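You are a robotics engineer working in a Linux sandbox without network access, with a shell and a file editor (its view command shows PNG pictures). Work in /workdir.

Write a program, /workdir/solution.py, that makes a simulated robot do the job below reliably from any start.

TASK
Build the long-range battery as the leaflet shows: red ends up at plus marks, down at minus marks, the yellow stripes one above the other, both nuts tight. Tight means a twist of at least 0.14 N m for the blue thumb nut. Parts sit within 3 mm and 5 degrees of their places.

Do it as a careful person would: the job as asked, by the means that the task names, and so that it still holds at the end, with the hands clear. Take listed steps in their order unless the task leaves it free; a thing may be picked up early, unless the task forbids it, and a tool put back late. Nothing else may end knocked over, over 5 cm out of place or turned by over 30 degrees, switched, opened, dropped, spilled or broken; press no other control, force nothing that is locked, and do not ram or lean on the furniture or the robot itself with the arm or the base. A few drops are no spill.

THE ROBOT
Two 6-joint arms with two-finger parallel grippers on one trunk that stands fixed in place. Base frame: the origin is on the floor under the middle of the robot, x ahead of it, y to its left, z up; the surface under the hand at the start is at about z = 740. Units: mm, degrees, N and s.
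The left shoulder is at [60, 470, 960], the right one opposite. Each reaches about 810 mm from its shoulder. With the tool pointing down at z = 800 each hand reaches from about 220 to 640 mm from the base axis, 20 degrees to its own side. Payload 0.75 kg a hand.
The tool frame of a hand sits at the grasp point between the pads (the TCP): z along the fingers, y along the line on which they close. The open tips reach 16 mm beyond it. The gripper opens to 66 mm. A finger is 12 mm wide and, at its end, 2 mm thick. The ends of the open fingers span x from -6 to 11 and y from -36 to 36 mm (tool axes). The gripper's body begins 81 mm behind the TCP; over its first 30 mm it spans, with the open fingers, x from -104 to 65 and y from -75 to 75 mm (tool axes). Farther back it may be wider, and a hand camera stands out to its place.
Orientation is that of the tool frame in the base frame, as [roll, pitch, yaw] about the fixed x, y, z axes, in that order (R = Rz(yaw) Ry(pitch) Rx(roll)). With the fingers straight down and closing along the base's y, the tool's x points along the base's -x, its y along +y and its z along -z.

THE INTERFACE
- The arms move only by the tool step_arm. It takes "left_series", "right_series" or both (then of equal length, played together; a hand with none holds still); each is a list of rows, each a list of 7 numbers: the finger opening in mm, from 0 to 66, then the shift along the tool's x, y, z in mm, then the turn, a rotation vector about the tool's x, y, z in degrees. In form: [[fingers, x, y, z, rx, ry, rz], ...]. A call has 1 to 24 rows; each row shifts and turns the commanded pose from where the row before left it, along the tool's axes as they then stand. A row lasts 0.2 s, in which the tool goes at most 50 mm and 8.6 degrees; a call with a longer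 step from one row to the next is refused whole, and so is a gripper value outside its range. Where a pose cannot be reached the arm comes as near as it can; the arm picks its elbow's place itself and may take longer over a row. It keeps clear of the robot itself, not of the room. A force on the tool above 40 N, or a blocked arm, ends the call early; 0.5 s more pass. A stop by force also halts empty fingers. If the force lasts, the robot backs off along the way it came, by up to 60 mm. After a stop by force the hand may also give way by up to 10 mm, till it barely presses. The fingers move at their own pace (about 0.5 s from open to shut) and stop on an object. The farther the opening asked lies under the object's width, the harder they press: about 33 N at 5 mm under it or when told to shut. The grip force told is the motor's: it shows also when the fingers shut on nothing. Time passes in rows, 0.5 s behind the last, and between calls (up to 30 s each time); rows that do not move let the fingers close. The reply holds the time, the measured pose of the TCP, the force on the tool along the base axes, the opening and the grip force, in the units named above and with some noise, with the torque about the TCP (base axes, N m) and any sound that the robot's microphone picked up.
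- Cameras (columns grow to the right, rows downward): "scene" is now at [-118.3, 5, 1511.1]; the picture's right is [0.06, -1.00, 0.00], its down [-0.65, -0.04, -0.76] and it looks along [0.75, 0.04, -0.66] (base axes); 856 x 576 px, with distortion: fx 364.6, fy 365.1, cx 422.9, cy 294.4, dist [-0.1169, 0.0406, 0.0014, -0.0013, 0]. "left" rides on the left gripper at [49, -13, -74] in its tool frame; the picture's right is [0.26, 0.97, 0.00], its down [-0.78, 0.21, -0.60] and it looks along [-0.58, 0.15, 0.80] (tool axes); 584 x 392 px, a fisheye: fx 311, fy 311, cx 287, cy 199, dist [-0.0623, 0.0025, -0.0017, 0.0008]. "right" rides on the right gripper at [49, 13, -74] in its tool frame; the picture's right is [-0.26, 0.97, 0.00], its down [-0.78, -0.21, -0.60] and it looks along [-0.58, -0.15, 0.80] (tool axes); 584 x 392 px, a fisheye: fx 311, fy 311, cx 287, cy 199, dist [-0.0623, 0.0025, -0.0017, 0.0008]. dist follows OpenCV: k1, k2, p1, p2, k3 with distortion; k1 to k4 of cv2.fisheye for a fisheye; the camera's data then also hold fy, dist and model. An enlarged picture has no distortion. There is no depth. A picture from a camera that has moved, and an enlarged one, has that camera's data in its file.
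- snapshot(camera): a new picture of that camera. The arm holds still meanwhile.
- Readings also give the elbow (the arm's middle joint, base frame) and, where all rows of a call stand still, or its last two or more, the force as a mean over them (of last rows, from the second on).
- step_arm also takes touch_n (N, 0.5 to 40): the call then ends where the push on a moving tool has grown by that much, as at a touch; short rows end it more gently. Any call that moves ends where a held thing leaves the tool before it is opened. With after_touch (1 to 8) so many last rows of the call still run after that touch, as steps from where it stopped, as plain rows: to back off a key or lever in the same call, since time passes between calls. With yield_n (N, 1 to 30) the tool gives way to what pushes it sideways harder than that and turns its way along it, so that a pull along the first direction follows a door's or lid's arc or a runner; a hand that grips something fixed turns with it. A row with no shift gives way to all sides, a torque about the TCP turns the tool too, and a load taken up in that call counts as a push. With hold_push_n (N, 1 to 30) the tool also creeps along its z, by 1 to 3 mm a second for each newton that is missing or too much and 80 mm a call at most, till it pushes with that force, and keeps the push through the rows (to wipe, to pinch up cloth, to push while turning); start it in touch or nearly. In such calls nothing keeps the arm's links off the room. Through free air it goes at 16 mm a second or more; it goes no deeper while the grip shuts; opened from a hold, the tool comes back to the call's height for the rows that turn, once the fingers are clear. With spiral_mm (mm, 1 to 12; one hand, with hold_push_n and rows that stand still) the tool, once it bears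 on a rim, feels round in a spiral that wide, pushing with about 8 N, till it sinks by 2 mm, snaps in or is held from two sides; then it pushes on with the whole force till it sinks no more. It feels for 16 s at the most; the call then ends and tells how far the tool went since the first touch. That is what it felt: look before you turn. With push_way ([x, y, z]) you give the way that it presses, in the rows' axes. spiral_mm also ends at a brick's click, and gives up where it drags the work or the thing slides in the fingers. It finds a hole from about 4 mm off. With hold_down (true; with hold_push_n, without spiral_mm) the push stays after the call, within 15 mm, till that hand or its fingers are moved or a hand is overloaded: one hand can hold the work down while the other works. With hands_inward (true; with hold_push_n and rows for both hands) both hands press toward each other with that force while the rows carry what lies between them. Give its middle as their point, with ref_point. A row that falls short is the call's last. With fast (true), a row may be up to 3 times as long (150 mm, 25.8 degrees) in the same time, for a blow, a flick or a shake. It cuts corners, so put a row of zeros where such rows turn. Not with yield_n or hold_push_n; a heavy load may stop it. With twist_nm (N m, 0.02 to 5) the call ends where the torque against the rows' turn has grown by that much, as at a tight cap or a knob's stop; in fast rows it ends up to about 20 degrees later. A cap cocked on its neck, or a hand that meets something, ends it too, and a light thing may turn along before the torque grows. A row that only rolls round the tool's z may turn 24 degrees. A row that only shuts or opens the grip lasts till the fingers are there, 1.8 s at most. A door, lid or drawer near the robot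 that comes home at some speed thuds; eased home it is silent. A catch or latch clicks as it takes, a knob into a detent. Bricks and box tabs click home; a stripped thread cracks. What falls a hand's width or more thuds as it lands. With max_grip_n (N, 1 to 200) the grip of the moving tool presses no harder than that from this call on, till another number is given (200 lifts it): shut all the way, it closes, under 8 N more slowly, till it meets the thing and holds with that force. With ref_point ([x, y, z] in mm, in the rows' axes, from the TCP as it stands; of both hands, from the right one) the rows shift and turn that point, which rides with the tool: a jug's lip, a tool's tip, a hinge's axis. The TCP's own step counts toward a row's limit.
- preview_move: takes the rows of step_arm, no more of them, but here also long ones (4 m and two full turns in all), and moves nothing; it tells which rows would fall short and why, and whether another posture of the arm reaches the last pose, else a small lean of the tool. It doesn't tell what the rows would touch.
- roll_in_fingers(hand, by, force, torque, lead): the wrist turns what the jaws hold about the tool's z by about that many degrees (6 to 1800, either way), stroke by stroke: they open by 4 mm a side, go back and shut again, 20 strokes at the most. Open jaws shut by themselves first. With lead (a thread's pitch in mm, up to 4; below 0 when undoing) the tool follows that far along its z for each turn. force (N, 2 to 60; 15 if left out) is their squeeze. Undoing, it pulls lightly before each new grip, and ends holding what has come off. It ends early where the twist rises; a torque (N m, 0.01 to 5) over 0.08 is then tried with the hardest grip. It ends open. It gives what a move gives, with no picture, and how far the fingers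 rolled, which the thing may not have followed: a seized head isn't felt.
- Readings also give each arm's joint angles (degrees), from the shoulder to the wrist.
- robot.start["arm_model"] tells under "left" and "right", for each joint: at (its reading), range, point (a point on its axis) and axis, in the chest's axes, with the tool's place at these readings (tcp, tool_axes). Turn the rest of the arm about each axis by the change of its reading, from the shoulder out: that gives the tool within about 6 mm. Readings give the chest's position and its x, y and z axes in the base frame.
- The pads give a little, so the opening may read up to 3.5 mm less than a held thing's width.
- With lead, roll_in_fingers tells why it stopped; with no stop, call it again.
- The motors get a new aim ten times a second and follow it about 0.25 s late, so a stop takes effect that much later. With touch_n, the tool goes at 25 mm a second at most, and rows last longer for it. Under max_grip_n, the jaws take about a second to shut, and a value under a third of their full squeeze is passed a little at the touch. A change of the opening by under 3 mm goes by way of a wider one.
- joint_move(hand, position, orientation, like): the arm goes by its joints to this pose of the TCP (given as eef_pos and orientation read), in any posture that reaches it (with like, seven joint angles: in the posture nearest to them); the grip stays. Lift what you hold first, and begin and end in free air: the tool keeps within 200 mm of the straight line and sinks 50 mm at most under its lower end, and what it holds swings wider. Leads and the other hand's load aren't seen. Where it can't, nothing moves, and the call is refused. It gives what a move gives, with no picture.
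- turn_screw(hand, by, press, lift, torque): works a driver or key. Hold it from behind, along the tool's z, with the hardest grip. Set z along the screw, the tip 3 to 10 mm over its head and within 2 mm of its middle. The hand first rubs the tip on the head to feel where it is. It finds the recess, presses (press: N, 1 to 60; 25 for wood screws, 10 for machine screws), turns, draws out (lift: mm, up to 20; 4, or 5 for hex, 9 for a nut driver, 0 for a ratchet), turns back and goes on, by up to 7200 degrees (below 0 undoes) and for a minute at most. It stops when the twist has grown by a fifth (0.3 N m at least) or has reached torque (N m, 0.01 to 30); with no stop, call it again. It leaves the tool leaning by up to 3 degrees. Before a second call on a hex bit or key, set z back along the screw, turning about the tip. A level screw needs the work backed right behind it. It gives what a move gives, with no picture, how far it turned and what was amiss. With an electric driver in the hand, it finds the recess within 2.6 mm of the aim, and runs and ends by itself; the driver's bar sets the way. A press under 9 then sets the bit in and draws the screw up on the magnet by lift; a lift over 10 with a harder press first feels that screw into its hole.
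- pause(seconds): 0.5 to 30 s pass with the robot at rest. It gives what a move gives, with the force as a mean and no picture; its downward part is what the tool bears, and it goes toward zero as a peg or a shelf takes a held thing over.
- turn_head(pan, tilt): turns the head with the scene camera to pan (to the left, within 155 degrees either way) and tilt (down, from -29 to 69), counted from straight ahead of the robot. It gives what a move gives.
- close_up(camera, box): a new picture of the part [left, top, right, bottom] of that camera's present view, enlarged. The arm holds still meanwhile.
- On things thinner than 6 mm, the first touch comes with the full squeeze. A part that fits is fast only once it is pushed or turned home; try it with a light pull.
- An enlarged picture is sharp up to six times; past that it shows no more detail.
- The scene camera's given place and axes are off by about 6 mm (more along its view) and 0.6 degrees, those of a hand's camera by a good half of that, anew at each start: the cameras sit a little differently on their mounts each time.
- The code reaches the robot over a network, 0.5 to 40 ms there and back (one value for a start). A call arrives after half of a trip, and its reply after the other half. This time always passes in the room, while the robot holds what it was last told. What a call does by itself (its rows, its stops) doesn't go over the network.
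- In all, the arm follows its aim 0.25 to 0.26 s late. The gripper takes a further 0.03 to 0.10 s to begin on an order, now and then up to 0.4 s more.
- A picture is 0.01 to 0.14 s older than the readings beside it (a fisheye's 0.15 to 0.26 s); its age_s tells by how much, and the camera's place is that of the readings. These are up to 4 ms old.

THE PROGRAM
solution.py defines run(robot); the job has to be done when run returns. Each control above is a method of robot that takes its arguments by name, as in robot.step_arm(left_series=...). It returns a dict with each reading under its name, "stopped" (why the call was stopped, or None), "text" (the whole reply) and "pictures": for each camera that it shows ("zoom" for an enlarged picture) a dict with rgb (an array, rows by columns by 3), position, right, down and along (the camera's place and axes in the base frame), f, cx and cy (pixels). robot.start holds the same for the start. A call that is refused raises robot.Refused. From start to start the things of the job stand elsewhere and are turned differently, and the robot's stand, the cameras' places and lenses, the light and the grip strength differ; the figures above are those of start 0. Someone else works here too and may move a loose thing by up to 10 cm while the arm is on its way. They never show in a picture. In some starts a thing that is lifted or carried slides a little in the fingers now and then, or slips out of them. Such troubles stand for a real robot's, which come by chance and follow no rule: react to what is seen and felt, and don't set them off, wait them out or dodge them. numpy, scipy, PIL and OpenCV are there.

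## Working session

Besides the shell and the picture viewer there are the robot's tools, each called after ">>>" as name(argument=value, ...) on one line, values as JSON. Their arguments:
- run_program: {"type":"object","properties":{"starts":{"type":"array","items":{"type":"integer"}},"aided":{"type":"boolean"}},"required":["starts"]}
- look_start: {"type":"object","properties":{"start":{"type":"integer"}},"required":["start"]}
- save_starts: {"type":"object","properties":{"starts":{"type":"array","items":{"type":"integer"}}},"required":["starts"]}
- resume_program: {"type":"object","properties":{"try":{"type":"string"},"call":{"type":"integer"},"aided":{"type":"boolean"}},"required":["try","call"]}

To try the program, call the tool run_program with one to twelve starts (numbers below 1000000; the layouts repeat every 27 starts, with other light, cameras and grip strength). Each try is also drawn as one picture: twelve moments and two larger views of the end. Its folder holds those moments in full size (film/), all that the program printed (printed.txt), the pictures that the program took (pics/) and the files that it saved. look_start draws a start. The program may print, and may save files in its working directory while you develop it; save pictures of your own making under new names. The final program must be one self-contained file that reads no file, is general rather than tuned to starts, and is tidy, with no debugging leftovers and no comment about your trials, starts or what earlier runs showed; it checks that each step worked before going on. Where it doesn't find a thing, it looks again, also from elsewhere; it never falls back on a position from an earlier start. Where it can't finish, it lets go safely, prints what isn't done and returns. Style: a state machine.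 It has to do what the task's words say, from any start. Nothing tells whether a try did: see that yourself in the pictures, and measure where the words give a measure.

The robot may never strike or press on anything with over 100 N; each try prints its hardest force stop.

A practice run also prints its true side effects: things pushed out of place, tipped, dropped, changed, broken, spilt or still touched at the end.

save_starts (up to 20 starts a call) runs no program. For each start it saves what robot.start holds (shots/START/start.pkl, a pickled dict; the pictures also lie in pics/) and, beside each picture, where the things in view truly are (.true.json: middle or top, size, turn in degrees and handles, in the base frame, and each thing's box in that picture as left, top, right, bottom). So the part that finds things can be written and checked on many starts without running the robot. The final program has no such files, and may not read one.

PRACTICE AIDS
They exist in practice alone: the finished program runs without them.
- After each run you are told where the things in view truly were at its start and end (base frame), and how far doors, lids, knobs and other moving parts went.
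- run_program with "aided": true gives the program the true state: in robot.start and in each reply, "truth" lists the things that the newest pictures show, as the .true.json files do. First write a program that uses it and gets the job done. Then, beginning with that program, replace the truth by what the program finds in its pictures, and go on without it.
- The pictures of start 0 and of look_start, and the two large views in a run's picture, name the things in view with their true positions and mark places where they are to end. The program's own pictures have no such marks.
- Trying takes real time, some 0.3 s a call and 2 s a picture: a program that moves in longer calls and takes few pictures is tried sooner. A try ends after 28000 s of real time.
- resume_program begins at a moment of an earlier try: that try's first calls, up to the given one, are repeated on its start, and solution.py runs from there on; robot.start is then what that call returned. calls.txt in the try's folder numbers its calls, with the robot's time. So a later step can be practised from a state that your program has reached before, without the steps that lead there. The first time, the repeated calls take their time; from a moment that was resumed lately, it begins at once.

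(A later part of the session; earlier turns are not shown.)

View /workdir/runs/024_start6/film.png

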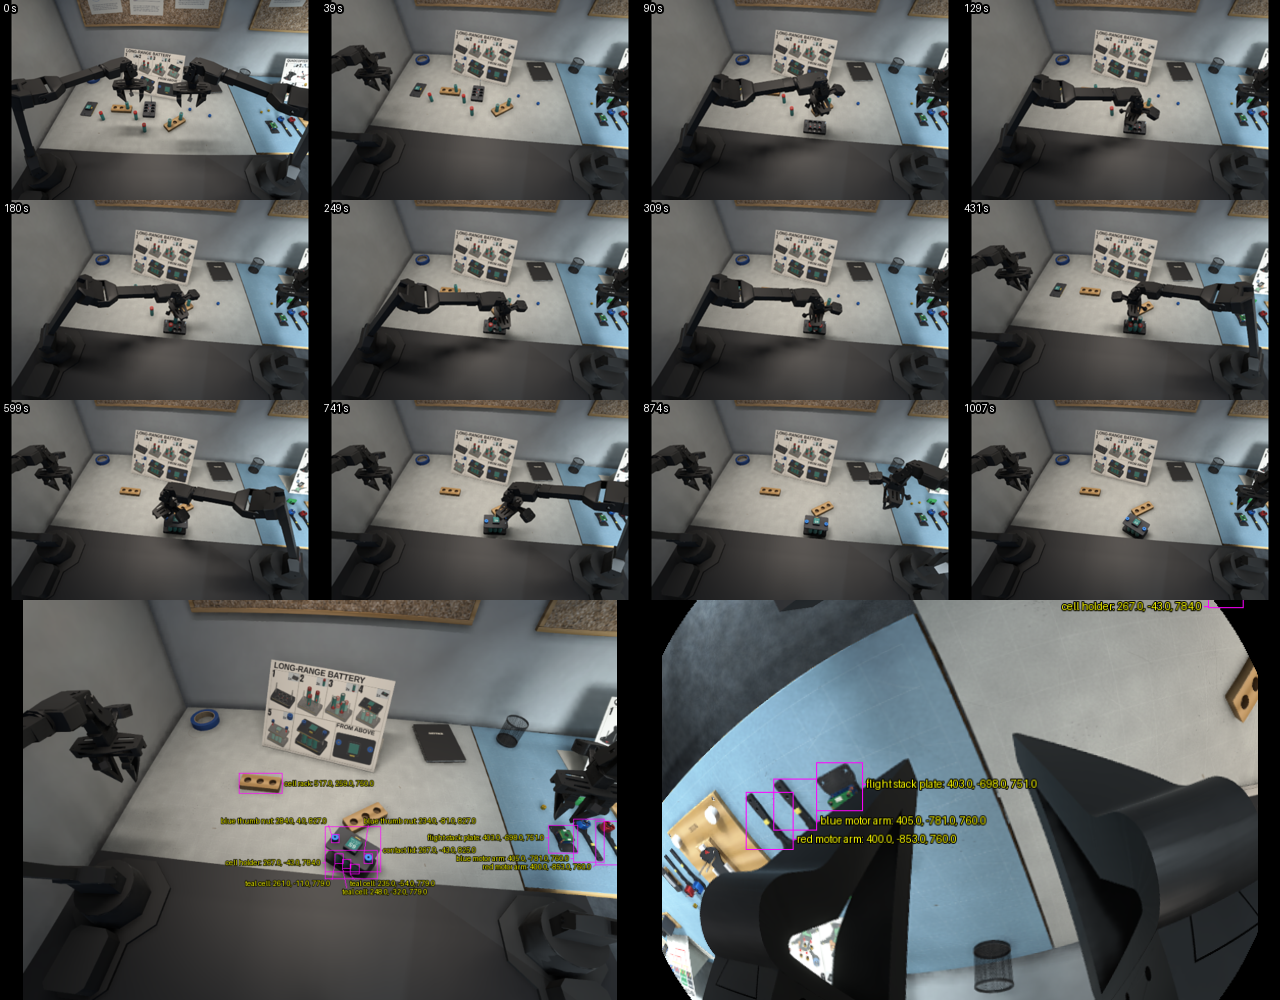

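```bash
cd /workdir && cat src/b_vision.py src/c_shapes.py
```

```text
# ---------------------------------------------------------------- pictures and model fitting

DARK, LIGHT, RED, TEAL, BLUE, YELLOW, EITHER = range(7)
TONES = np.array([(-1 / 3,) * 3, (1 / 3,) * 3, (1, -.5, -.5), (-1, .6, .4), (-.7, -.3, 1),
                  (.5, .5, -1), (1 / 3,) * 3], np.float32)
TELLTALES = ("mark", "stud", "hole", "plug", "stripe")      # they tell a part from itself turned round


class Lens:
    """Projection of a camera, with its distortion."""

    def __init__(self, data):
        self.frame = frame_from_axes([data["right"], data["down"], data["along"]], data["position"])
        self.focal = np.array([data["f"], data.get("fy", data["f"])], float)
        self.centre = np.array([data["cx"], data["cy"]], float)
        self.model = data.get("model")
        self.dist = np.array(data.get("dist", np.zeros(5)), float)
        self.size = np.array(data["rgb"].shape[1::-1])

    def pixels(self, points):
        """Pixels of points given in the camera's frame."""
        flat, k = points[..., :2] / np.maximum(points[..., 2:], 1.0), self.dist
        if self.model:
            radius = norm(flat, axis=-1, keepdims=True) + 1e-9
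            bent = np.arctan(radius) if self.model == "fisheye" else radius
            flat = flat / radius * bent * (1 + k[0] * bent ** 2 + k[1] * bent ** 4)
        return flat * self.focal + self.centre


class View(Lens):
    """An enlarged (distortion-free) picture."""

    def __init__(self, data):
        super().__init__(data)
        self.rgb = cv2.GaussianBlur(np.asarray(data["rgb"], np.float32), (0, 0), 0.7)
        self.slopes = {}

    def colours(self, pixels, image=None):
        pixels = np.asarray(pixels, np.float32)
        return cv2.remap(self.rgb if image is None else image, pixels[..., 0], pixels[..., 1],
                         cv2.INTER_LINEAR, borderMode=cv2.BORDER_REPLICATE)

    def inside(self, pixels, margin=2):
        return ((pixels > margin) & (pixels < self.size - 1 - margin)).all(-1)

    def slope(self, blur):
        """Colour gradients relative to the brightness: rows x columns x 6."""
        if blur not in self.slopes:
            soft = cv2.GaussianBlur(self.rgb, (0, 0), blur)
            both = np.dstack([cv2.Sobel(soft, cv2.CV_32F, 1, 0), cv2.Sobel(soft, cv2.CV_32F, 0, 1)])
            self.slopes[blur] = both * blur / (soft.mean(2, keepdims=True) + 25)
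        return self.slopes[blur]


class Part:
    """A convex solid, seen by its outline, or a flat figure on a face with that normal.

    The tone grows from outside to inside; slack is how far the true edge may lie off.
    """

    def __init__(self, points, tone, normal=None, slack=0.1, name=""):
        self.points = np.vstack(points) if isinstance(points, list) else points
        self.tone, self.slack, self.name = tone, slack, name
        self.normal = None if normal is None else np.array(normal, float)
        self.planes = None
        if normal is None:
            planes = ConvexHull(self.points).equations
            self.planes = planes[np.unique(planes.round(3), axis=0, return_index=True)[1]]

    def moved(self, matrix, slack=0.0, name=None):
        part = copy.copy(self)
        part.points = apply(matrix, self.points)
        part.slack, part.name = max(self.slack, slack), self.name if name is None else name
        if self.planes is None:
            part.normal = matrix[:3, :3] @ self.normal
        else:
            part.planes = self.planes @ inv(matrix)
        return part


def moved(shape, matrix, slack=0.0, name=None):
    return [part.moved(matrix, slack, name) for part in shape]


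def hidden(points, eye, planes):
    """Which points a convex solid hides from the eye."""
    near = planes[:, :3] @ eye + planes[:, 3] + 0.25
    far = points @ planes[:, :3].T + planes[:, 3] + 0.25
    crossing = near / np.where(near == far, 1e-9, near - far)
    enter = np.where((near > 0) & (far <= 0), crossing, 0).max(1)
    leave = np.where((near <= 0) & (far > 0), crossing, 1).min(1)
    return (enter < leave) & ~((near > 0) & (far > 0)).any(1)


class Edges:
    """Points along the visible edges of a shape that stands at a pose in a camera's frame."""

    def __init__(self, view, shape, matrix, blockers=(), spacing=5.0):
        back = inv(matrix)
        eye, found = back[:3, 3], []
        for index, part in enumerate(shape):
            if part.tone is None:
                continue
            if part.planes is None and (eye - part.points[0]) @ part.normal <= 0:
                continue
            seen = apply(matrix, part.points)
            pixels = view.pixels(seen)
            order = np.arange(len(pixels))
            if part.planes is not None:
                order = cv2.convexHull(pixels.astype(np.float32), returnPoints=False).ravel()
            if cv2.contourArea(pixels[order].astype(np.float32), oriented=True) < 0:
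                order = order[::-1]
            after = np.roll(order, -1)
            way = np.r_[0, np.cumsum(norm(pixels[after] - pixels[order], axis=1))]
            stops = np.arange(spacing / 2, min(way[-1], 8000), spacing)
            side = np.searchsorted(way, stops) - 1
            share = (stops - way[side]) / (way[side + 1] - way[side])
            a, b = order[side], after[side]
            share = share * seen[a, 2] / (share * seen[a, 2] + (1 - share) * seen[b, 2])
            along = part.points[b] - part.points[a]
            points = part.points[a] + along * share[:, None]
            probes = points if part.normal is None else points + 1.2 * part.normal
            found.append(np.c_[points, along / norm(along, axis=1)[:, None], probes, np.full(len(a), index)])
        table = np.vstack(found)
        table = table[view.inside(view.pixels(apply(matrix, table[:, :3])))]
        for index, part in enumerate(shape):
            if part.planes is not None:
                table = table[~hidden(table[:, 6:9], eye, part.planes) | (table[:, 9] == index)]
        for part in blockers:
            if part.planes is not None:
                table = table[~hidden(table[:, 6:9], eye, part.planes @ matrix)]
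        self.points, self.part = table[:, :3], table[:, 9].astype(int)
        self.tone = np.array([part.tone or 0 for part in shape])[self.part]
        seen = apply(matrix, self.points)
        self.pixels = view.pixels(seen)
        ahead = view.pixels(apply(matrix, self.points + 0.01 * table[:, 3:6])) - self.pixels
        self.normals = np.c_[-ahead[:, 1], ahead[:, 0]] / (norm(ahead, axis=1)[:, None] + 1e-12)
        slack = np.array([part.slack for part in shape])[self.part]
        self.slack = np.maximum(0.6, slack * view.focal[0] / seen[:, 2])
        # How each edge shifts along its normal for a turn and a shift of the shape.
        pull = np.c_[self.normals, -(self.normals * seen[:, :2]).sum(1) / seen[:, 2]]
        pull = (pull * view.focal[0] / seen[:, 2:]) @ matrix[:3, :3]
        self.jacobian = np.c_[np.radians(np.cross(self.points, pull)), pull]

    def __len__(self):
        return len(self.points)

    def profiles(self, view, reach):
        """Offsets along the normals, the step in tone there and its strength from 0 to 1."""
        offsets = np.arange(-reach - 1.5, reach + 1.6, 0.5)
        colours = view.colours(self.pixels[:, None] + self.normals[:, None] * offsets[None, :, None])
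        value, light = np.einsum("nsk,nk->ns", colours, TONES[self.tone]), colours.mean(2)
        step = value[:, 4:] - value[:, :-4]
        step = np.where(self.tone[:, None] == EITHER, np.abs(step), step)
        strength = np.tanh(np.maximum(step / (light[:, 4:] + light[:, :-4] + 50) - 0.012, 0) * 9)
        a, b, c = step[:, :-2], step[:, 1:-1], step[:, 2:]
        exact = offsets[3:-3] + 0.25 * (a - c) / np.minimum(a - 2 * b + c, -1e-6)
        return offsets[3:-3], exact, np.where((b >= c) & (b > a), strength[:, 1:-1], 0)


def slide(view, edges, reach, step=4):
    """The shift of the picture that suits the edges best, and its score."""
    slope = view.slope(0.7 * step)
    grid = np.arange(-(reach // step), reach // step + 1) * step
    shifts = np.stack(np.meshgrid(grid, grid), -1).reshape(-1, 2)
    where = np.rint(edges.pixels[None] + shifts[:, None]).astype(int)
    weights = np.c_[TONES[edges.tone] * edges.normals[:, :1], TONES[edges.tone] * edges.normals[:, 1:]]
    held = np.clip(where, 0, view.size - 1)
    answer = np.einsum("snk,nk->sn", slope[held[..., 1], held[..., 0]], weights.astype(np.float32))
    score = (np.tanh(1.5 * answer) * view.inside(where, 0) * (edges.tone != EITHER)).mean(1)
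    return shifts[score.argmax()], score.max()


def slid(view, shape, matrix, reach, blockers=(), step=4):
    """The pose shifted across the view, by up to reach pixels, to the best match; its score."""
    edges = Edges(view, shape, matrix, blockers, 2.5 * step)
    if len(edges) < 8:
        return matrix, 0.0
    shift, score = slide(view, edges, int(reach), step)
    depth = apply(matrix, edges.points)[:, 2].mean()
    return pose(np.r_[shift / view.focal * depth, 0]) @ matrix, score


class Match:
    """A shape fitted to a view.  spread: how far the guess may be off, in turn and in shift."""

    def __init__(self, view, shape, guess, spread, reach=12, blockers=()):
        self.view, self.shape, self.guess, self.pose = view, shape, guess, guess
        self.prior = np.diag(1 / np.array(spread, float) ** 2)
        self.good, self.names = np.zeros(0, bool), np.zeros(0, str)
        self.covariance = inv(self.prior)
        for span in [r for r in (reach, reach / 2.5) if r > 4] + [4, 3, 3]:
            self.edges = Edges(view, shape, self.pose, blockers)
            if len(self.edges) < 12:
                self.good, self.names = np.zeros(0, bool), np.zeros(0, str)
                return
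            change = self.vote(int(span)) if span > 4 else self.polish(span)
            self.pose = self.pose @ pose(change[3:], turn(change[:3]))

    def departure(self):
        off = inv(self.guess) @ self.pose
        return np.r_[turn_of(off[:3, :3]), off[:3, 3]]

    def vote(self, reach):
        """Tries the poses that random sets of edges suggest and keeps the best supported."""
        edges, random, off = self.edges, np.random.default_rng(0), self.departure()
        offsets, _, strength = edges.profiles(self.view, reach)
        chance = strength.max(1) + 1e-6
        sets = random.choice(len(edges), (500, 8), p=chance / chance.sum())
        picks = (strength[sets] * random.uniform(0.5, 1, (500, 8, len(offsets)))).argmax(2)
        rows = edges.jacobian[sets]
        normal = np.einsum("hni,hnj->hij", rows, rows) + self.prior
        right = np.einsum("hni,hn->hi", rows, offsets[picks]) - self.prior @ off
        changes = np.vstack([np.linalg.solve(normal, right[..., None])[..., 0], np.zeros(6)])
        support = sum(maximum_filter1d(strength, width, axis=1) for width in (5, 11)) / 2
        column = np.rint((changes @ edges.jacobian.T - offsets[0]) * 2).astype(int)
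        within = (column >= 0) & (column < len(offsets))
        score = (support[np.arange(len(edges)), column.clip(0, len(offsets) - 1)] * within).mean(1)
        penalty = np.einsum("hi,ij,hj->h", changes + off, self.prior, changes + off)
        return changes[(score - 0.004 * penalty).argmax()]

    def polish(self, reach):
        edges, off, change = self.edges, self.departure(), np.zeros(6)
        offsets, exact, strength = edges.profiles(self.view, reach)
        each = np.arange(len(edges))
        for widen in (2.0, 1.5, 1.0, 1.0):
            expected, scale = edges.jacobian @ change, edges.slack * widen
            pick = (strength / (1 + ((offsets - expected[:, None]) / (2 * scale[:, None])) ** 2)).argmax(1)
            sure = strength[each, pick]
            target = np.where(sure > 0, exact[each, pick], expected)
            weight = sure / (1 + ((target - expected) / scale) ** 2) ** 2 / (2 * scale) ** 2
            normal = edges.jacobian.T @ (edges.jacobian * weight[:, None]) + self.prior
            change = np.linalg.solve(normal, edges.jacobian.T @ (weight * target) - self.prior @ off)
        self.good = (sure > 0.15) & (np.abs(target - edges.jacobian @ change) < 1.7 * edges.slack)
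        self.names = np.array([part.name for part in self.shape])[edges.part]
        self.covariance = inv(normal)
        return change

    def quality(self, *names):
        """The share of the edges (of the parts so named) that the picture bears out."""
        chosen = self.good[np.isin(self.names, names)] if names else self.good
        return chosen.sum() / (len(chosen) + 4)


    def merit(self):
        return self.quality() + self.quality(*TELLTALES)
# ---------------------------------------------------------------- the parts

UP, DOWN = np.array([0, 0, 1.0]), np.array([0, 0, -1.0])
TABLE = 740.0
SOCKETS = [(x, y) for y in (22, -22) for x in (0, -25, 25)]
STUDS = [(-49, 9), (49, 9)]
RACK_HOLES = (-42, 0, 42)
SOCKET_FLOOR, HOLDER_TOP, CELL_TOP, LID_TOP, STUD_TOP = 5.0, 20.0, 75.0, 81.1, 87.5
CELL_LENGTH, NUT_HEIGHT, THREAD_PITCH = 70.0, 14.0, 0.8
FLIP = pose((0, 0, CELL_LENGTH), turn((180, 0, 0)))


def lathe(profile, x=0.0, y=0.0, corners=32):
    return [ring(radius, z, x, y, corners) for radius, z in profile]


def slab(a, b, top, radius, chamfer):
    return [rectangle(a, b, 0, radius=radius), rectangle(a, b, top - chamfer, radius=radius),
            rectangle(a - chamfer, b - chamfer, top, radius=radius - chamfer)]


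def mark_place(socket):
    return socket[0], 5.2 * np.sign(socket[1]), 20.3


def mark(socket):
    """The mark beside a socket, in the leaflet's zigzag."""
    x, y, z = mark_place(socket)
    if (x != 0) == (y > 0):
        return Part(plus_sign(3.86, 1.06, z, x, y), RED, UP, name="mark")
    return Part(rectangle(3.85, 1.05, z, x, y), LIGHT, UP, name="mark")


def stud(x, y):
    return Part(lathe([(2.47, HOLDER_TOP), (2.47, STUD_TOP - 1.5), (1.2, STUD_TOP)], x, y, 16),
                EITHER, slack=0.15, name="stud")


HOLDER_SHAPE = ([Part(slab(61, 38, HOLDER_TOP, 6.2, 0.83), DARK, name="body")]
                + [Part(ring(10.9, 19.1, *socket), DARK, UP, name="socket") for socket in SOCKETS]
                + [mark(socket) for socket in SOCKETS] + [stud(*place) for place in STUDS])
LID_SHAPE = ([Part(slab(61, 38.05, 6.1, 6.3, 1.0), DARK, name="plate"),
              Part(box((50, -50), (-38.2,), (4.6, 0.8))[[0, 2, 3, 1]], YELLOW, (0, -1, 0), 0.3, "stripe"),
              Part(rectangle(15, 15, 22.1), TEAL, UP, name="label"),
              Part([rectangle(18, 20, 6.1, radius=2), rectangle(18, 20, 20, radius=2),
                    rectangle(17.4, 19.4, 21.4, radius=1.4), rectangle(16, 18, 22)], EITHER, slack=0.3, name="block"),
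              Part(box((-7.8, 7.8), (-19.9, -24.4), (9.3, 17)), YELLOW, slack=0.3, name="plug")]
             + [Part(ring(2.87, 5.3, *place), DARK, UP, name="hole") for place in STUDS])
CELL_SHAPE = [Part(lathe([(9.7, 0), (10.5, 0.8), (10.5, 56.55)]), TEAL, name="sleeve"),
              Part(lathe([(10.5, 56.55), (10.5, 68.7), (9.7, 69.5)]), RED, name="band"),
              Part(ring(4.5, 69.7), TEAL, UP, name="button"), Part(ring(7.9, 0), RED, DOWN, name="base")]
RACK_SHAPE = ([Part(slab(66, 26, 20, 4, 1), YELLOW, slack=0.6, name="body")]
              + [Part(ring(11.3, 19.5, x), DARK, UP, 0.5, "socket") for x in RACK_HOLES])
NUT_SHAPE = [Part(lathe([(8.9, 0), (9.3, 0.6), (9.3, 13.4), (8.9, NUT_HEIGHT)]), BLUE, slack=0.35, name="knurl"),
             Part(ring(2.9, 13.4), EITHER, UP, 0.2, "bore"), Part(ring(2.9, 0.6), EITHER, DOWN, 0.2, "bore")]
FINGER = np.array([(-1.6, -0.06, 16.0), (8.42, -0.06, 15.9), (-1.24, 1.62, 16.93), (8.08, 1.62, 16.84),
                   (-15.75, 3.83, -23.86), (17.58, 3.83, -24.19), (-14.3, 19.94, -23.87), (16.15, 19.94, -24.17)])
HAND_BODY = [Part(box((-104, 65), (-75, 75), (-81, -220)), None), Part(box((30, 68), (-35, 35), (-70, -81)), None)]


def fingers(opening):
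    """The finger ends in the tool frame, and their roots as a mere screen."""
    parts = []
    for side in (-1, 1):
        root = np.vstack([FINGER[4:] + (0, 0, 2), box((-27, 26), (7, 36), (-60, -81))])
        for points, tone in ((FINGER, DARK), (root * (1.1, 1, 1) + (0, -0.6, 0), None)):
            parts.append(Part((points + (0, opening / 2, 0)) * (1, side, 1), tone, name="finger"))
    return parts


def column(radius, low, high, x=0.0, y=0.0):
    heights = np.linspace(low, high, int((high - low) / 9) + 2)
    return np.vstack(lathe([(radius, z) for z in heights], x, y, 10 if radius > 5 else 4))


def sheet(a, b, z):
    return box(np.linspace(-a, a, int(a / 4.5) + 2), np.linspace(-b, b, int(b / 4.5) + 2), (z,))


def downward(yaw, lean=0.0):
    """Fingers down; a lean below zero takes the hand's body toward its camera's side."""
    return turn((0, 0, yaw)) @ turn((0, 180 + lean, 0))


def pinch(point, pad, yaw, lean, floor=None):
    """The tool's pose that puts a point of the pads on a part's point; with `floor`, at the
    height that keeps the fingertips so far up."""
    rotation = downward(yaw, lean)
    place = np.array(point, float) - rotation @ pad
    if floor is not None:
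        place[2] = floor - (FINGER[:2] @ rotation.T)[:, 2].min()
    return pose(place, rotation)


class Kind:
    """A sort of part.  Its frame stands on the middle of its underside as it is built in.

    cloud: points that the hand must keep off.  grasps: the tool's poses in that frame.
    openings: of the fingers, to take it and to let it go.  widths: what a good grip reads.
    rim, seat: its heights in the holder where it first meets its place and where it rests.
    """

    def __init__(self, name, shape, cloud, grasps=(), openings=(), widths=(), round_=False, rim=0.0, seat=0.0):
        self.name, self.shape, self.cloud, self.grasps = name, shape, cloud, np.array(grasps)
        self.openings, self.widths, self.round, self.rim, self.seat = openings, widths, round_, rim, seat


LEANS = (0, -8, -15, -22, -29, -36, -43, -50, -57)
CELL = dict(cloud=column(10.5, 0, CELL_LENGTH), openings=(40, 28), widths=(17.5, 23), round_=True,
            grasps=[pinch((0, 0, 61), (3, 0, 8), 0, lean) for lean in LEANS], rim=HOLDER_TOP, seat=SOCKET_FLOOR)
RED_UP = Kind("red-up cell", CELL_SHAPE, **CELL)
RED_DOWN = Kind("red-down cell", moved(CELL_SHAPE, FLIP), **CELL)
LID = Kind("lid", LID_SHAPE, np.vstack([sheet(61, 38, 6), sheet(18, 21, 22)]),
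           [pinch((0, y, 0), (3.4, 0, 12), yaw, lean, 10.5) for lean in range(-45, 40, 10)
            for yaw, y in ((90, 0), (-90, 0), (0, -2), (180, -2))], (60, 54), (32, 47), False, 87.0, CELL_TOP)
NUT = Kind("nut", NUT_SHAPE, column(9.6, 0, NUT_HEIGHT),
           [pinch((0, 0, 0), (1.2, 0, 11), 0, lean, 2.8) for lean in LEANS], (36, 30), (15, 20.5), True, 88.0, 84.0)
HOLDER = Kind("holder", HOLDER_SHAPE,
              np.vstack([sheet(61, 38, HOLDER_TOP)] + [column(2.5, HOLDER_TOP, STUD_TOP, *at) for at in STUDS]),
              [pinch((*at, 66), (3, 0, 9), yaw, lean) for at in STUDS for yaw in range(0, 360, 15) for lean in LEANS],
              (26, 22), (2, 7))
RACK = Kind("rack", RACK_SHAPE, sheet(66, 26, 20))


class Thing:
    """A part at a pose."""

    def __init__(self, kind, matrix):
        self.kind, self.pose = kind, matrix

    def within(self, frame):
        return Thing(self.kind, frame @ self.pose)

    def shape(self, slack=0.0, name=None):
        return moved(self.kind.shape, self.pose, slack, name)

    def cloud(self):
        return apply(self.pose, self.kind.cloud)
```

```bash
cd /workdir && cat src/d_scene.py src/f_plan.py devtail.py build.py
```

```text
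# ---------------------------------------------------------------- the map of the bench

GRID_STEP = 2.0
GRID = np.stack(np.meshgrid(np.arange(170, 800, GRID_STEP), np.arange(-500, 680, GRID_STEP), indexing="ij"), -1)


def ramp(value, start, end):
    return np.clip((value - start) / (end - start), 0, 1)


def gap(a, b):
    """Level distance between two poses."""
    return norm(a[:2, 3] - b[:2, 3])


def grid_index(points):
    return np.rint((np.asarray(points)[..., :2] - GRID[0, 0]) / GRID_STEP).astype(np.int32)


def value_at(image, points):
    index = grid_index(points).clip(0, np.array(image.shape) - 1)
    return image[index[..., 0], index[..., 1]]


def colour_maps(view):
    """How much each pixel looks like the table, or like one of the parts' colours."""
    def basis(pixels):
        u, v = np.moveaxis(pixels / 400 - 1, -1, 0)
        return np.stack([u ** 0, u, v, u * u, u * v, v * v], -1)

    logs = np.log(view.rgb + 4)
    pixels = view.pixels(apply(inv(view.frame), box(range(270, 670, 8), range(-420, 570, 8), (TABLE,))))
    pixels = pixels[view.inside(pixels)]
    samples = view.colours(pixels[None], logs)[0]
    plain = norm(samples - np.median(samples, 0), axis=1) < 0.4
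    for _ in range(4):
        fit = np.linalg.lstsq(basis(pixels[plain]), samples[plain], rcond=None)[0]
        plain = norm(samples - basis(pixels) @ fit, axis=1) < 0.2
    table = basis(np.stack(np.meshgrid(*map(np.arange, view.size)), -1)) @ fit
    relative = (logs - table.clip(samples[plain].min(0), samples[plain].max(0))).astype(np.float32)
    light, red, blue = relative.mean(2), relative[..., 0] - relative[..., 1], relative[..., 2] - relative[..., 1]
    hue, relief = np.hypot(red, blue), light - cv2.GaussianBlur(light, (0, 0), 3)
    return {"table": ramp(light, -0.6, -0.4) * ramp(hue, 0.22, 0.12) * ramp(relief, -0.1, -0.04),
            "dark": ramp(light, -0.45, -0.7) * ramp(hue, 0.4, 0.25),
            "red": ramp(red, 0.35, 0.7) * ramp(blue, -0.35, -0.2),
            "teal": ramp(red, -0.12, -0.3) * ramp(blue, 0.35, 0.2),
            "blue": ramp(blue, 0.25, 0.45) * ramp(red, -0.2, -0.4),
            "wood": ramp(blue, -0.14, -0.28) * ramp(red, 0.75, 0.55) * ramp(red, 0.02, 0.12)}


def patch(image, outer, inner=None, yaw=0.0):
    """Mean of a map over a disc (radius) or a rectangle (half sides), less an inner one."""
    reach = int(norm(np.atleast_1d(outer)) / GRID_STEP) + 1
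    steps = np.arange(-reach, reach + 1) * GRID_STEP
    points = np.stack(np.meshgrid(steps, steps, indexing="ij"), -1) @ turn((0, 0, yaw))[:2, :2]

    def within(size):
        return norm(points, axis=2) <= size if np.isscalar(size) else (np.abs(points) <= size).all(2)

    kernel = (within(outer) & ~(within(inner) if inner else np.False_)).astype(np.float32)
    return cv2.filter2D(image, -1, kernel / kernel.sum())


def peaks(scores, least, apart, count):
    """Places and yaws of the best scores; `scores` holds a map for each yaw."""
    stack, found = np.array(list(scores.values())), []
    best, yaws = stack.max(0), np.array(list(scores))[stack.argmax(0)]
    while len(found) < count and best.max() > least:
        at = np.unravel_index(best.argmax(), best.shape)
        found.append(level(*GRID[at], TABLE, yaws[at]))
        best[norm(GRID - GRID[at], axis=2) < apart] = 0
    return found


class Survey:
    """Finds the things on the table: their colours propose places, their edges confirm them."""

    def __init__(self, views):
        self.views, self.maps = views, [colour_maps(view) for view in views]

    def layer(self, z, *colours):
        """These colours as they appear on the level plane z above the table."""
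        total, weight = np.zeros(GRID.shape[:2], np.float32), np.full(GRID.shape[:2], 1e-3, np.float32)
        points = np.dstack([GRID, np.full(GRID.shape[:2], TABLE + z)])
        for view, maps in zip(self.views, self.maps):
            pixels = view.pixels(apply(inv(view.frame), points))
            seen = view.inside(pixels)
            total += seen * view.colours(pixels, np.minimum(sum(maps[name] for name in colours), 1))
            weight += seen
        return total / weight

    def facing(self, place):
        """The view that shows a place most nearly in its middle."""
        return min(self.views, key=lambda view: np.abs(
            view.pixels(apply(inv(view.frame), place[:3, 3])) / view.size - 0.5).max())

    def confirm(self, shape, guesses, least, spread=(0.1, 0.1, 0.1, 5, 5, 0.1), search=0, blockers=()):
        """The poses, best first, at which the shape fits with at least that quality."""
        found = []
        for guess in guesses:
            view = self.facing(guess)
            back = inv(view.frame)
            if search:
                shifted = view.frame @ slid(view, shape, back @ guess, search, step=2)[0]
                ray = shifted[:3, 3] - view.frame[:3, 3]
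                guess = pose(ray * (guess[2, 3] - shifted[2, 3]) / ray[2]) @ shifted
            match = Match(view, shape, back @ guess, spread, 9, moved(blockers, back))
            if match.quality() >= least:
                found.append((match.merit(), view.frame @ match.pose))
        return [matrix for _, matrix in sorted(found, key=lambda pair: -pair[0])]

    def plates(self, z, *colours):
        """Where something of the size of the holder or the lid shows, either way round."""
        inside, dark = self.layer(z, *colours), self.layer(z, "dark")
        scores = {yaw: patch(inside, (57, 34), yaw=yaw) - patch(dark, (80, 57), (68, 45), yaw)
                  for yaw in range(0, 180, 6)}
        return [at @ level(0, 0, 0, yaw) for at in peaks(scores, 0.45, 70, 4) for yaw in (0, 180)]

    def holder(self, shape, last):
        """The holder with all that is built into it, or None."""
        spread = (0.1, 0.1, 3, 5, 5, 0.1)
        found = [] if last is None else self.confirm(shape, [last], 0.6, spread, 16)
        if not found:
            guesses = self.plates(14, "dark", "red", "teal") + ([] if last is None else [last])
            if last is not None:
                guesses += [pose((*at[:2, 3], TABLE), last[:3, :3]) for at in guesses[::2]]
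            found = self.confirm(shape, guesses, 0.45, spread, 40)
        return found[0] if found else None

    def loose_things(self, holder):
        wood, blue = self.layer(14, "wood"), self.layer(8, "blue")
        scores = {yaw: patch(wood, (66, 26), yaw=yaw) - patch(wood, (84, 44), (74, 34), yaw)
                  for yaw in range(0, 180, 6)}
        racks = self.confirm(RACK.shape, peaks(scores, 0.35, 50, 2), 0.25, (0.1, 0.1, 3, 5, 5, 0.1))
        lids = [at for at in self.plates(6, "dark", "teal") if gap(at, holder) > 70]
        things = [Thing(RACK, at) for at in racks]
        things += [Thing(LID, at) for at in self.confirm(LID.shape, lids, 0.55, (0.1, 0.1, 3, 5, 5, 0.1))[:1]]
        sleeve = patch(self.layer(30, "teal") + self.layer(50, "teal"), 7) / 2
        for hole in [rack @ level(x, 0, SOCKET_FLOOR) for rack in racks for x in RACK_HOLES]:
            if value_at(sleeve, hole[:3, 3]) > 0.6:
                found = self.confirm(RED_DOWN.shape, [hole], 0.4, blockers=moved(RACK.shape[:1], raised(hole, -5)))
                things += [Thing(RED_DOWN, at) for at in found]
        sleeve, cap = patch(self.layer(5, "teal") + self.layer(25, "teal"), 7) / 2, patch(self.layer(68, "red"), 10, 5)
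        cells = peaks({0: np.minimum(sleeve, cap) + sleeve * cap}, 0.6, 19, 12)
        nuts = peaks({0: patch(blue, 9) - 2 * patch(blue, 22, 16)}, 0.3, 18, 8)
        for kind, guesses, least in ((RED_UP, cells, 0.45), (NUT, nuts, 0.4)):
            for at in self.confirm(kind.shape, guesses, least):
                outside = (np.abs(apply(inv(holder), at[:3, 3])[:2]) > (63, 40)).any()
                if outside and all(gap(at, thing.pose) > 15 for thing in things):
                    things.append(Thing(kind, at))
        return things


class Ground:
    """The table apart from the job's things: how far each place is from its edges and from
    other objects, and a slope over whatever stands at the back, the leaflet above all."""

    def __init__(self, survey, things):
        clutter = (survey.layer(0, "table") < 0.75).astype(np.uint8)
        for thing in things:
            eye, points = survey.facing(thing.pose).frame[:3, 3], thing.cloud()
            shadow = eye + (points - eye) * (TABLE - eye[2]) / (points[:, 2:] - eye[2])
            outline = cv2.convexHull(grid_index(np.vstack([points, shadow]))[:, ::-1].copy())
            cv2.fillConvexPoly(clutter, outline, 0)
            cv2.polylines(clutter, [outline], True, 0, 9)
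        _, labels, sizes, _ = cv2.connectedComponentsWithStats(cv2.dilate(clutter, np.ones((3, 3))))
        large = (sizes[:, 2:4].max(1) * GRID_STEP > 70)[labels] & (labels > 0)
        self.room = GRID_STEP * cv2.distanceTransform((~large).astype(np.uint8), cv2.DIST_L2, 3)
        back = np.maximum.accumulate(large & (GRID[..., 0] > 560), axis=0).astype(np.uint8)
        self.depth = GRID_STEP * cv2.morphologyEx(back, cv2.MORPH_CLOSE, np.ones((1, 41))).cumsum(0)
        behind = ((self.depth > 0) & (self.depth < 90))[::4, ::8]
        self.backdrop = np.c_[GRID[::4, ::8][behind] - (15, 0), TABLE + 3.2 * self.depth[::4, ::8][behind]]

    def bears(self, thing):
        """False for what is merely drawn on the leaflet."""
        return value_at(self.depth, thing.pose[:3, 3]) < 20


# ---------------------------------------------------------------- planning

BARRED, REGRASP = 1000.0, 14.0
SPINS = np.array([level(0, 0, 0, yaw) for yaw in range(0, 360, 15)])


def clearance(tools, solids, points):
    """For each pose of the tool, how far its solids stay from the points."""
    if len(tools):
        points = points[norm(points - tools[:, :3, 3].mean(0), axis=1) < 230]
    if not len(tools) or not len(points):
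        return np.full(len(tools), 99.0)
    planes = np.vstack([part.planes for part in solids]).astype(np.float32)
    starts = np.cumsum([0] + [len(part.planes) for part in solids[:-1]])
    depths = (planes @ inv(tools).astype(np.float32)) @ np.c_[points, np.ones(len(points))].T.astype(np.float32)
    return np.min([part.max(1).min(1) for part in np.split(depths, starts[1:], axis=1)], axis=0)


class Move:
    """One carry: an arm takes a thing, turned as `source`, with a grasp, and puts it at `target`."""

    def __init__(self, cost, arm, kind, grasp, source, target, place):
        self.cost, self.arm, self.kind, self.grasp = cost, arm, kind, grasp
        self.source, self.target, self.place = source, target, place


def cheapest(moves):
    return min(moves, key=lambda move: move.cost)


class Planner:
    """Chooses arms, grasps and free spots by the strain on the joints and the room round the hand.

    After a failure, `shuffle` adds chance to the costs, so that another way gets its turn.
    """

    def __init__(self, arms, ground, shuffle=0.0):
        self.arms, self.ground, self.shuffle = arms, ground, shuffle
        self.random, self.hands = np.random.default_rng(int(100 * shuffle)), {}

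    def costs(self, arm, tools, opening, others, fine=False):
        """What each of these poses of the tool costs; fine work wants a well bent elbow."""
        if opening not in self.hands:
            self.hands[opening] = fingers(opening) + HAND_BODY
        solids, joints = self.hands[opening], arm.solve(tools)
        elbow, roll, pitch, spin = joints[:, 2:].T
        lean = np.degrees(np.arccos(np.clip(-tools[:, 2, 2], -1, 1)))
        cost = ((ramp(elbow, 50, 22) * (7 if fine else 3.5)) ** 2 + (roll / 35) ** 2 + (lean / 28) ** 2
                + (2.5 * ramp(pitch, 32, 14)) ** 2 + (spin / 150) ** 2 + self.shuffle * self.random.random(len(tools)))
        corners = np.vstack([part.points for part in solids])
        heights = tools[:, 2, :3] @ corners.T + tools[:, 2, 3:] - TABLE
        able = ((joints > JOINT_LOW) & (joints < JOINT_HIGH)).all(1) & (heights.min(1) > 0)
        cloud = np.vstack([np.zeros((0, 3))] + [thing.cloud() for thing in others])
        room = np.minimum(clearance(tools[able], solids, cloud), heights[able][:, corners[:, 2] < 0].min(1))
        cost[able] += (np.maximum((11 if fine else 16) - room, 0) / 2.2) ** 2 + BARRED * (room < 1.5)
        cost[able] += (4 * ramp(clearance(tools[able], solids, self.ground.backdrop), 30, 0)) ** 2
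        return np.where(able, cost, 2 * BARRED)

    def options(self, kind, grasps, at, others, fine=False):
        """For each arm and grasp, the least cost of holding a part there, and how it is then turned."""
        turned = at @ SPINS if kind.round else at[None]
        tools = (turned[:, None] @ grasps).reshape(-1, 4, 4)
        on_stud = kind is NUT and fine
        cost = np.array([self.costs(arm, tools, kind.openings[fine], [] if on_stud else others, fine)
                         for arm in self.arms])
        if on_stud:
            cost += BARRED * (tools[:, 2, 2] > -0.997) + [(arm.solve(tools)[:, 5] + 140) / 60 for arm in self.arms]
        if not kind.round:
            cost += 3 * grasps[:, 1, 1] ** 2
        if kind is LID and fine:    # the lid must not hide the holder from the camera
            cost += REGRASP * (grasps[:, 1, 1] ** 2 + ramp(grasps[:, 2, 0], -0.25, 0.1))
        cost = cost.reshape(len(self.arms), len(turned), -1)
        return cost.min(1), turned[cost.argmin(1)]

    def join(self, kind, grasps, taking, leaving, place=None):
        total = taking[0] + leaving[0]
        best = np.unravel_index(total.argmin(), total.shape)
        return Move(total[best], self.arms[best[0]], kind, grasps[best[1]], taking[1][best], leaving[1][best], place)

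    def crowding(self, kind, spots, others):
        """The cost of standing a part on each of these spots of the table."""
        feet = kind.cloud[:, :2][cv2.convexHull(kind.cloud[:, :2].astype(np.float32), returnPoints=False).ravel()]
        feet = np.vstack([np.linspace(feet, np.roll(feet, 1, axis=0), 6).reshape(-1, 2), (0, 0)])
        feet = feet @ spots[:, :2, :2].transpose(0, 2, 1) + spots[:, None, :2, 3]
        free = np.ones(GRID.shape[:2], np.uint8)
        for thing in others:
            cv2.fillConvexPoly(free, cv2.convexHull(grid_index(thing.cloud())[:, ::-1].copy()), 0)
        apart = GRID_STEP * value_at(cv2.distanceTransform(free, cv2.DIST_L2, 3), feet).min(1)
        edge = value_at(self.ground.room, feet).min(1)
        return (4 * ramp(apart, 60, 16)) ** 2 + (4 * ramp(edge, 55, 16)) ** 2 + BARRED * (np.minimum(apart, edge) < 16)

    def spots(self, kind, others):
        """Free spots near the robot where a part can be stood and taken anew, with their costs."""
        yaws = (0,) if kind.round else range(0, 360, 30)
        spots = np.array([level(x, y, TABLE, yaw) for x in range(300, 560, 50) for y in range(-350, 401, 50)
                          for yaw in yaws])
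        return [(spot, cost) for spot, cost in zip(spots, self.crowding(kind, spots, others)) if cost < 10]

    def by_way_of_table(self, kind, grasps, taking, source, leavings, others):
        """The best first leg to a spot from which the part can be built in."""
        legs = []
        for spot, cost in self.spots(kind, others):
            there = self.options(kind, grasps, spot, others)
            leg = self.join(kind, grasps, taking, there)
            if leg.cost < BARRED:
                again = there if grasps is kind.grasps else self.options(kind, kind.grasps, spot, others)
                onward = min(self.join(kind, kind.grasps, again, leaving).cost for leaving in leavings)
                leg.cost += REGRASP + cost + onward + gap(source, spot) / 200
                legs.append(leg)
        return legs

    def direct(self, things, parts, places, holder):
        """For each part and place, the move that builds it straight in; and the options behind them."""
        kind = parts[0].kind
        takings = [self.options(kind, kind.grasps, part.pose, [t for t in things if t is not part]) for part in parts]
        others = [thing for thing in things if thing is not parts[0] or len(parts) > 1]
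        leavings = [self.options(kind, kind.grasps, holder @ place, others, True) for place in places]
        moves = [[self.join(kind, kind.grasps, taking, leaving, place) for leaving, place in zip(leavings, places)]
                 for taking in takings]
        return moves, takings, leavings

    @staticmethod
    def share_out(moves):
        """The moves that give each part its own place at the least cost in all."""
        cap = BARRED if moves[0][0].kind is RED_DOWN else 3 * REGRASP
        pairs = zip(*linear_sum_assignment(np.minimum([[move.cost for move in row] for row in moves], cap)))
        return [(part, moves[part][place]) for part, place in pairs]

    def next_move(self, things, parts, places, holder):
        moves, takings, leavings = self.direct(things, parts, places, holder)
        index, move = min(self.share_out(moves), key=lambda pair: pair[1].cost)
        part = parts[index]
        if move.cost < REGRASP + 6 or part.kind is RED_DOWN:
            return move
        others = [thing for thing in things if thing is not part]
        return cheapest(moves[index] + self.by_way_of_table(part.kind, part.kind.grasps, takings[index], part.pose,
                                                            leavings, others))

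    def onward(self, things, load, held, places, holder):
        """The move for a part that the one arm holds already."""
        kind, grasps, taking = load.kind, inv(held)[None], (np.zeros((1, 1)), load.pose[None, None])
        moves = [self.join(kind, grasps, taking, self.options(kind, grasps, holder @ place, things, True), place)
                 for place in places]
        if kind is not RED_DOWN:
            for spot, cost in self.spots(kind, things):
                moves.append(self.join(kind, grasps, taking, self.options(kind, grasps, spot, things)))
                moves[-1].cost += REGRASP + cost + gap(spot, holder) / 40
        return cheapest(moves)

    def work_spot(self, loose, holder, built, steps):
        """The move that takes the holder to where the rest of the job is easiest, or None."""
        spots = np.array([level(x, y, TABLE, yaw) for yaw in range(0, 180, 15)
                          for x in range(270, 480, 10) for y in range(-200, 201, 10)])
        crowding = self.crowding(HOLDER, spots, loose)
        left, right = (norm(spots[:, :2, 3] - arm.shoulder[:2], axis=1) for arm in self.arms)
        rough = crowding + np.min([toll + ((near - 490).clip(0) / 25) ** 2 + ((far - 560).clip(0) / 30) ** 2
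                                   for near, far, toll in ((right, left, 0), (left, right, 2 * REGRASP))], axis=0)
        taking = self.options(HOLDER, HOLDER.grasps, holder, loose + [thing.within(holder) for thing in built])
        moves = []
        for group in np.split(np.arange(len(spots)), 12):
            for _ in range(2):
                index = group[rough[group].argmin()]
                group = group[norm(spots[group, :2, 3] - spots[index, :2, 3], axis=1) > 45]
                for spot in (spots[index], spots[index] @ SPINS[12]) if rough[index] < BARRED else ():
                    move = self.join(HOLDER, HOLDER.grasps, taking, self.options(HOLDER, HOLDER.grasps, spot, loose))
                    if move.cost < BARRED:
                        move.cost += REGRASP * (1 + 2 * len(built)) + crowding[index]
                        move.cost += self.outlook(loose, spot, built, steps)
                        moves.append(move)
        staying = self.outlook(loose, holder, built, steps) + 30 * ramp(value_at(self.ground.room, holder[:3, 3]), 60, 30)
        return cheapest(moves) if moves and cheapest(moves).cost < staying else None

    def outlook(self, loose, spot, built, steps):
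        """What the remaining steps would cost with the holder on that spot."""
        things, total = loose + [Thing(HOLDER, spot)] + [thing.within(spot) for thing in built], 0.0
        for kind, places in steps:
            parts = [thing for thing in loose if thing.kind is kind]
            if parts:
                moves, _, leavings = self.direct(things, parts, places, spot)
                detour = np.inf if kind is RED_DOWN else 1.5 * REGRASP + max(each[0].min() for each in leavings)
                total += sum(min(move.cost, detour) for _, move in self.share_out(moves))
            things = [thing for thing in things if thing not in parts] + [Thing(kind, spot @ at) for at in places]
        return total

    def viewpoint(self, arm, things, point, distance, yaw, lean):
        """A pose of the hand, about so turned from its heading, whose camera looks at a point."""
        ways = np.array(list(itertools.product(range(-60, 61, 15), LEANS)))
        tools = np.array([pinch(point, (-10, 0, distance), arm.heading(pose(point)) + a, b) for a, b in ways])
        cost = self.costs(arm, np.array([raised(tool, -15) for tool in tools]), arm.opening, things)
        return tools[(0.3 * cost + np.abs(ways - (yaw, lean)) @ (1 / 15, 1 / 8)).argmin()]


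# ---- development harness
import pickle, os, time, glob
np.set_printoptions(precision=1, suppress=True, linewidth=220)
RESUME = None
class _Log:
    def __init__(s, robot): s.r=robot; s.n=0; s.Refused=robot.Refused; s.start=robot.start; s.f=open('log.pkl','wb')
    def __getattr__(s, name):
        f=getattr(s.r,name)
        def g(**kw):
            r=f(**kw); s.n+=1
            pickle.dump((s.n,name,kw,{k:v for k,v in r.items() if k!='pictures'}),s.f); s.f.flush()
            if r.get('stopped') or r.get('sound'): _p('!!',name,(r.get('stopped') or '')[:90],r.get('sound') or '')
            return r
        return g
_out=open('dev.txt','w'); _J=[None]
def _p(*a):
    j=_J[0]; _print(f"#{j.link.robot.n} t{j.link.readings.get('t',0):.0f}",*a,file=_out,flush=True)
_print=print
def print(*a): _print(*a); _p('PRINT',*a)
def _overlay(m):
    im=np.ascontiguousarray((255*(m.view.rgb[...,::-1].clip(0,255)/255.)**0.7).astype(np.uint8))
    if len(m.good):
        for p,g in zip(m.edges.pixels,m.good): cv2.circle(im,(int(p[0]+.5),int(p[1]+.5)),1,(0,255,0) if g else (0,0,255),-1)
    return im
_locate=Arm.locate
def _loc(self,view,shape,guesses,spread,search=0.0,blockers=()):
    import sys
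    m=_locate(self,view,shape,guesses,spread,search,blockers); who=sys._getframe(1).f_code.co_name; d=inv(guesses[0])@m.found
    _p(' see',who,f'q{m.quality():.2f} n{len(m.good)} s{search:.0f}',m.found[:3,3],'d',(m.found-guesses[0])[:3,3],turn_of(d[:3,:3]))
    cv2.imwrite(f'o{self.link.robot.n:03d}_{who}.jpg',_overlay(m)); return m
Arm.locate=_loc
def _wrap(cls,name,show):
    f=getattr(cls,name)
    def g(self,*a,**k):
        n=_J[0].link.robot.n; r=f(self,*a,**k); show(self,r,a,k,_J[0].link.robot.n-n); return r
    g.__name__=name; setattr(cls,name,g)
_wrap(Arm,'aim',lambda s,r,a,k,n:_p(f'  aim {r:.1f} calls {n} elbow {s.joints[2]:.0f}',s.bias.round(2).tolist()))
_wrap(Arm,'dip',lambda s,r,a,k,n:_p(f'  dip {r:.1f}'))
_wrap(Arm,'calibrate',lambda s,r,a,k,n:_p('  cal',s.error))
_wrap(Arm,'find_camera',lambda s,r,a,k,n:_p('  mount',r,s.mount[:3,3]))
_wrap(Arm,'grip',lambda s,r,a,k,n:a[0]==0 and _p('  grip',r,'at',s.tool[:3,3]))
_wrap(Arm,'spin',lambda s,r,a,k,n:k and _p('  spin',r,f'{s.joints[5]:.0f}','Mz',s.read('moment')[2],'g',s.read('grip_width'),'trim',_J[0].trim[:3].round(2).tolist(),'yaw',round(yaw_of(_J[0].frame),1)))
_wrap(Job,'let_go',lambda s,r,a,k,n:None)
def _dump(job,name):
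    link=job.link; job.link=None
    for a in job.arms: a.link=None
    class P(pickle.Pickler):
        def persistent_id(s,o):
            if isinstance(o,Kind): return ('k',o.name)
            if isinstance(o,type) and o.__name__ in globals() and o.__module__==Job.__module__: return ('c',o.__name__)
            if o is job: return ('j','')
            if getattr(o,'__self__',None) is job: return ('m',o.__name__)
    try: P(open(f's{link.robot.n:04d}_{name}.pkl','wb')).dump(dict(job.__dict__))
    except Exception as e: _print('dump',e)
    job.link=link
    for a in job.arms: a.link=link
def _load(job,f):
    class U(pickle.Unpickler):
        def persistent_load(s,i):
            return {'k':lambda:[k for k in globals().values() if isinstance(k,Kind) and k.name==i[1]][0],'c':lambda:globals()[i[1]],'j':lambda:job,'m':lambda:getattr(job,i[1])}[i[0]]()
    job.__dict__.update(U(open(f,'rb')).load())
def _state(name):
    f=getattr(Job,name)
    def g(self):
        _p('STATE',name,self.arm.side); _dump(self,name); r=f(self)
        if name=='survey': _p('  holder',self.holder[:2,3],round(yaw_of(self.holder)),[(t.kind.name[:5],*t.pose[:2,3].round().astype(int).tolist()) for t in self.loose])
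        if name=='choose' and self.move is not None:
            m=self.move; _p('  move',m.kind.name,m.arm.side,f'c{m.cost:.0f}',m.source[:3,3],m.arm.solve(m.source@m.grasp).round(),'->',m.target[:3,3],m.arm.solve(m.target@m.grasp).round(),None if m.place is None else m.place[:2,3])
        return r
    g.__name__=name; setattr(Job,name,g)
for _n in 'prepare survey choose calibrate fetch carry set_down insert start_nut reach_nut run_down tighten inspect recover give_up search review'.split():
    if hasattr(Job,_n): _state(_n)
def run(robot):
    robot=_Log(robot)
    if RESUME:
        job=Job.__new__(Job); _J[0]=job; _load(job,RESUME); job.link=Link(robot)
        for a in job.arms: a.link=job.link
        job.link.call('pause',seconds=.5); job.prepare=getattr(job,os.path.basename(RESUME)[6:-4])
    else: job=Job(robot); _J[0]=job
    job.run()
import glob,sys
s=''.join(open(f).read() for f in sorted(glob.glob('/workdir/src/[a-y]_*.py')))
if len(sys.argv)>1:
    t=open('/workdir/devtail.py').read()
    if len(sys.argv)>2 and sys.argv[2]!='-': t=t.replace('RESUME = None','RESUME = %r'%('/workdir/'+sys.argv[2]))
    s+=t
    if len(sys.argv)>3: s+=open(sys.argv[3]).read()
open('/workdir/solution.py','w').write(s); compile(s,'solution.py','exec'); print(len(s.splitlines()),'lines')
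```

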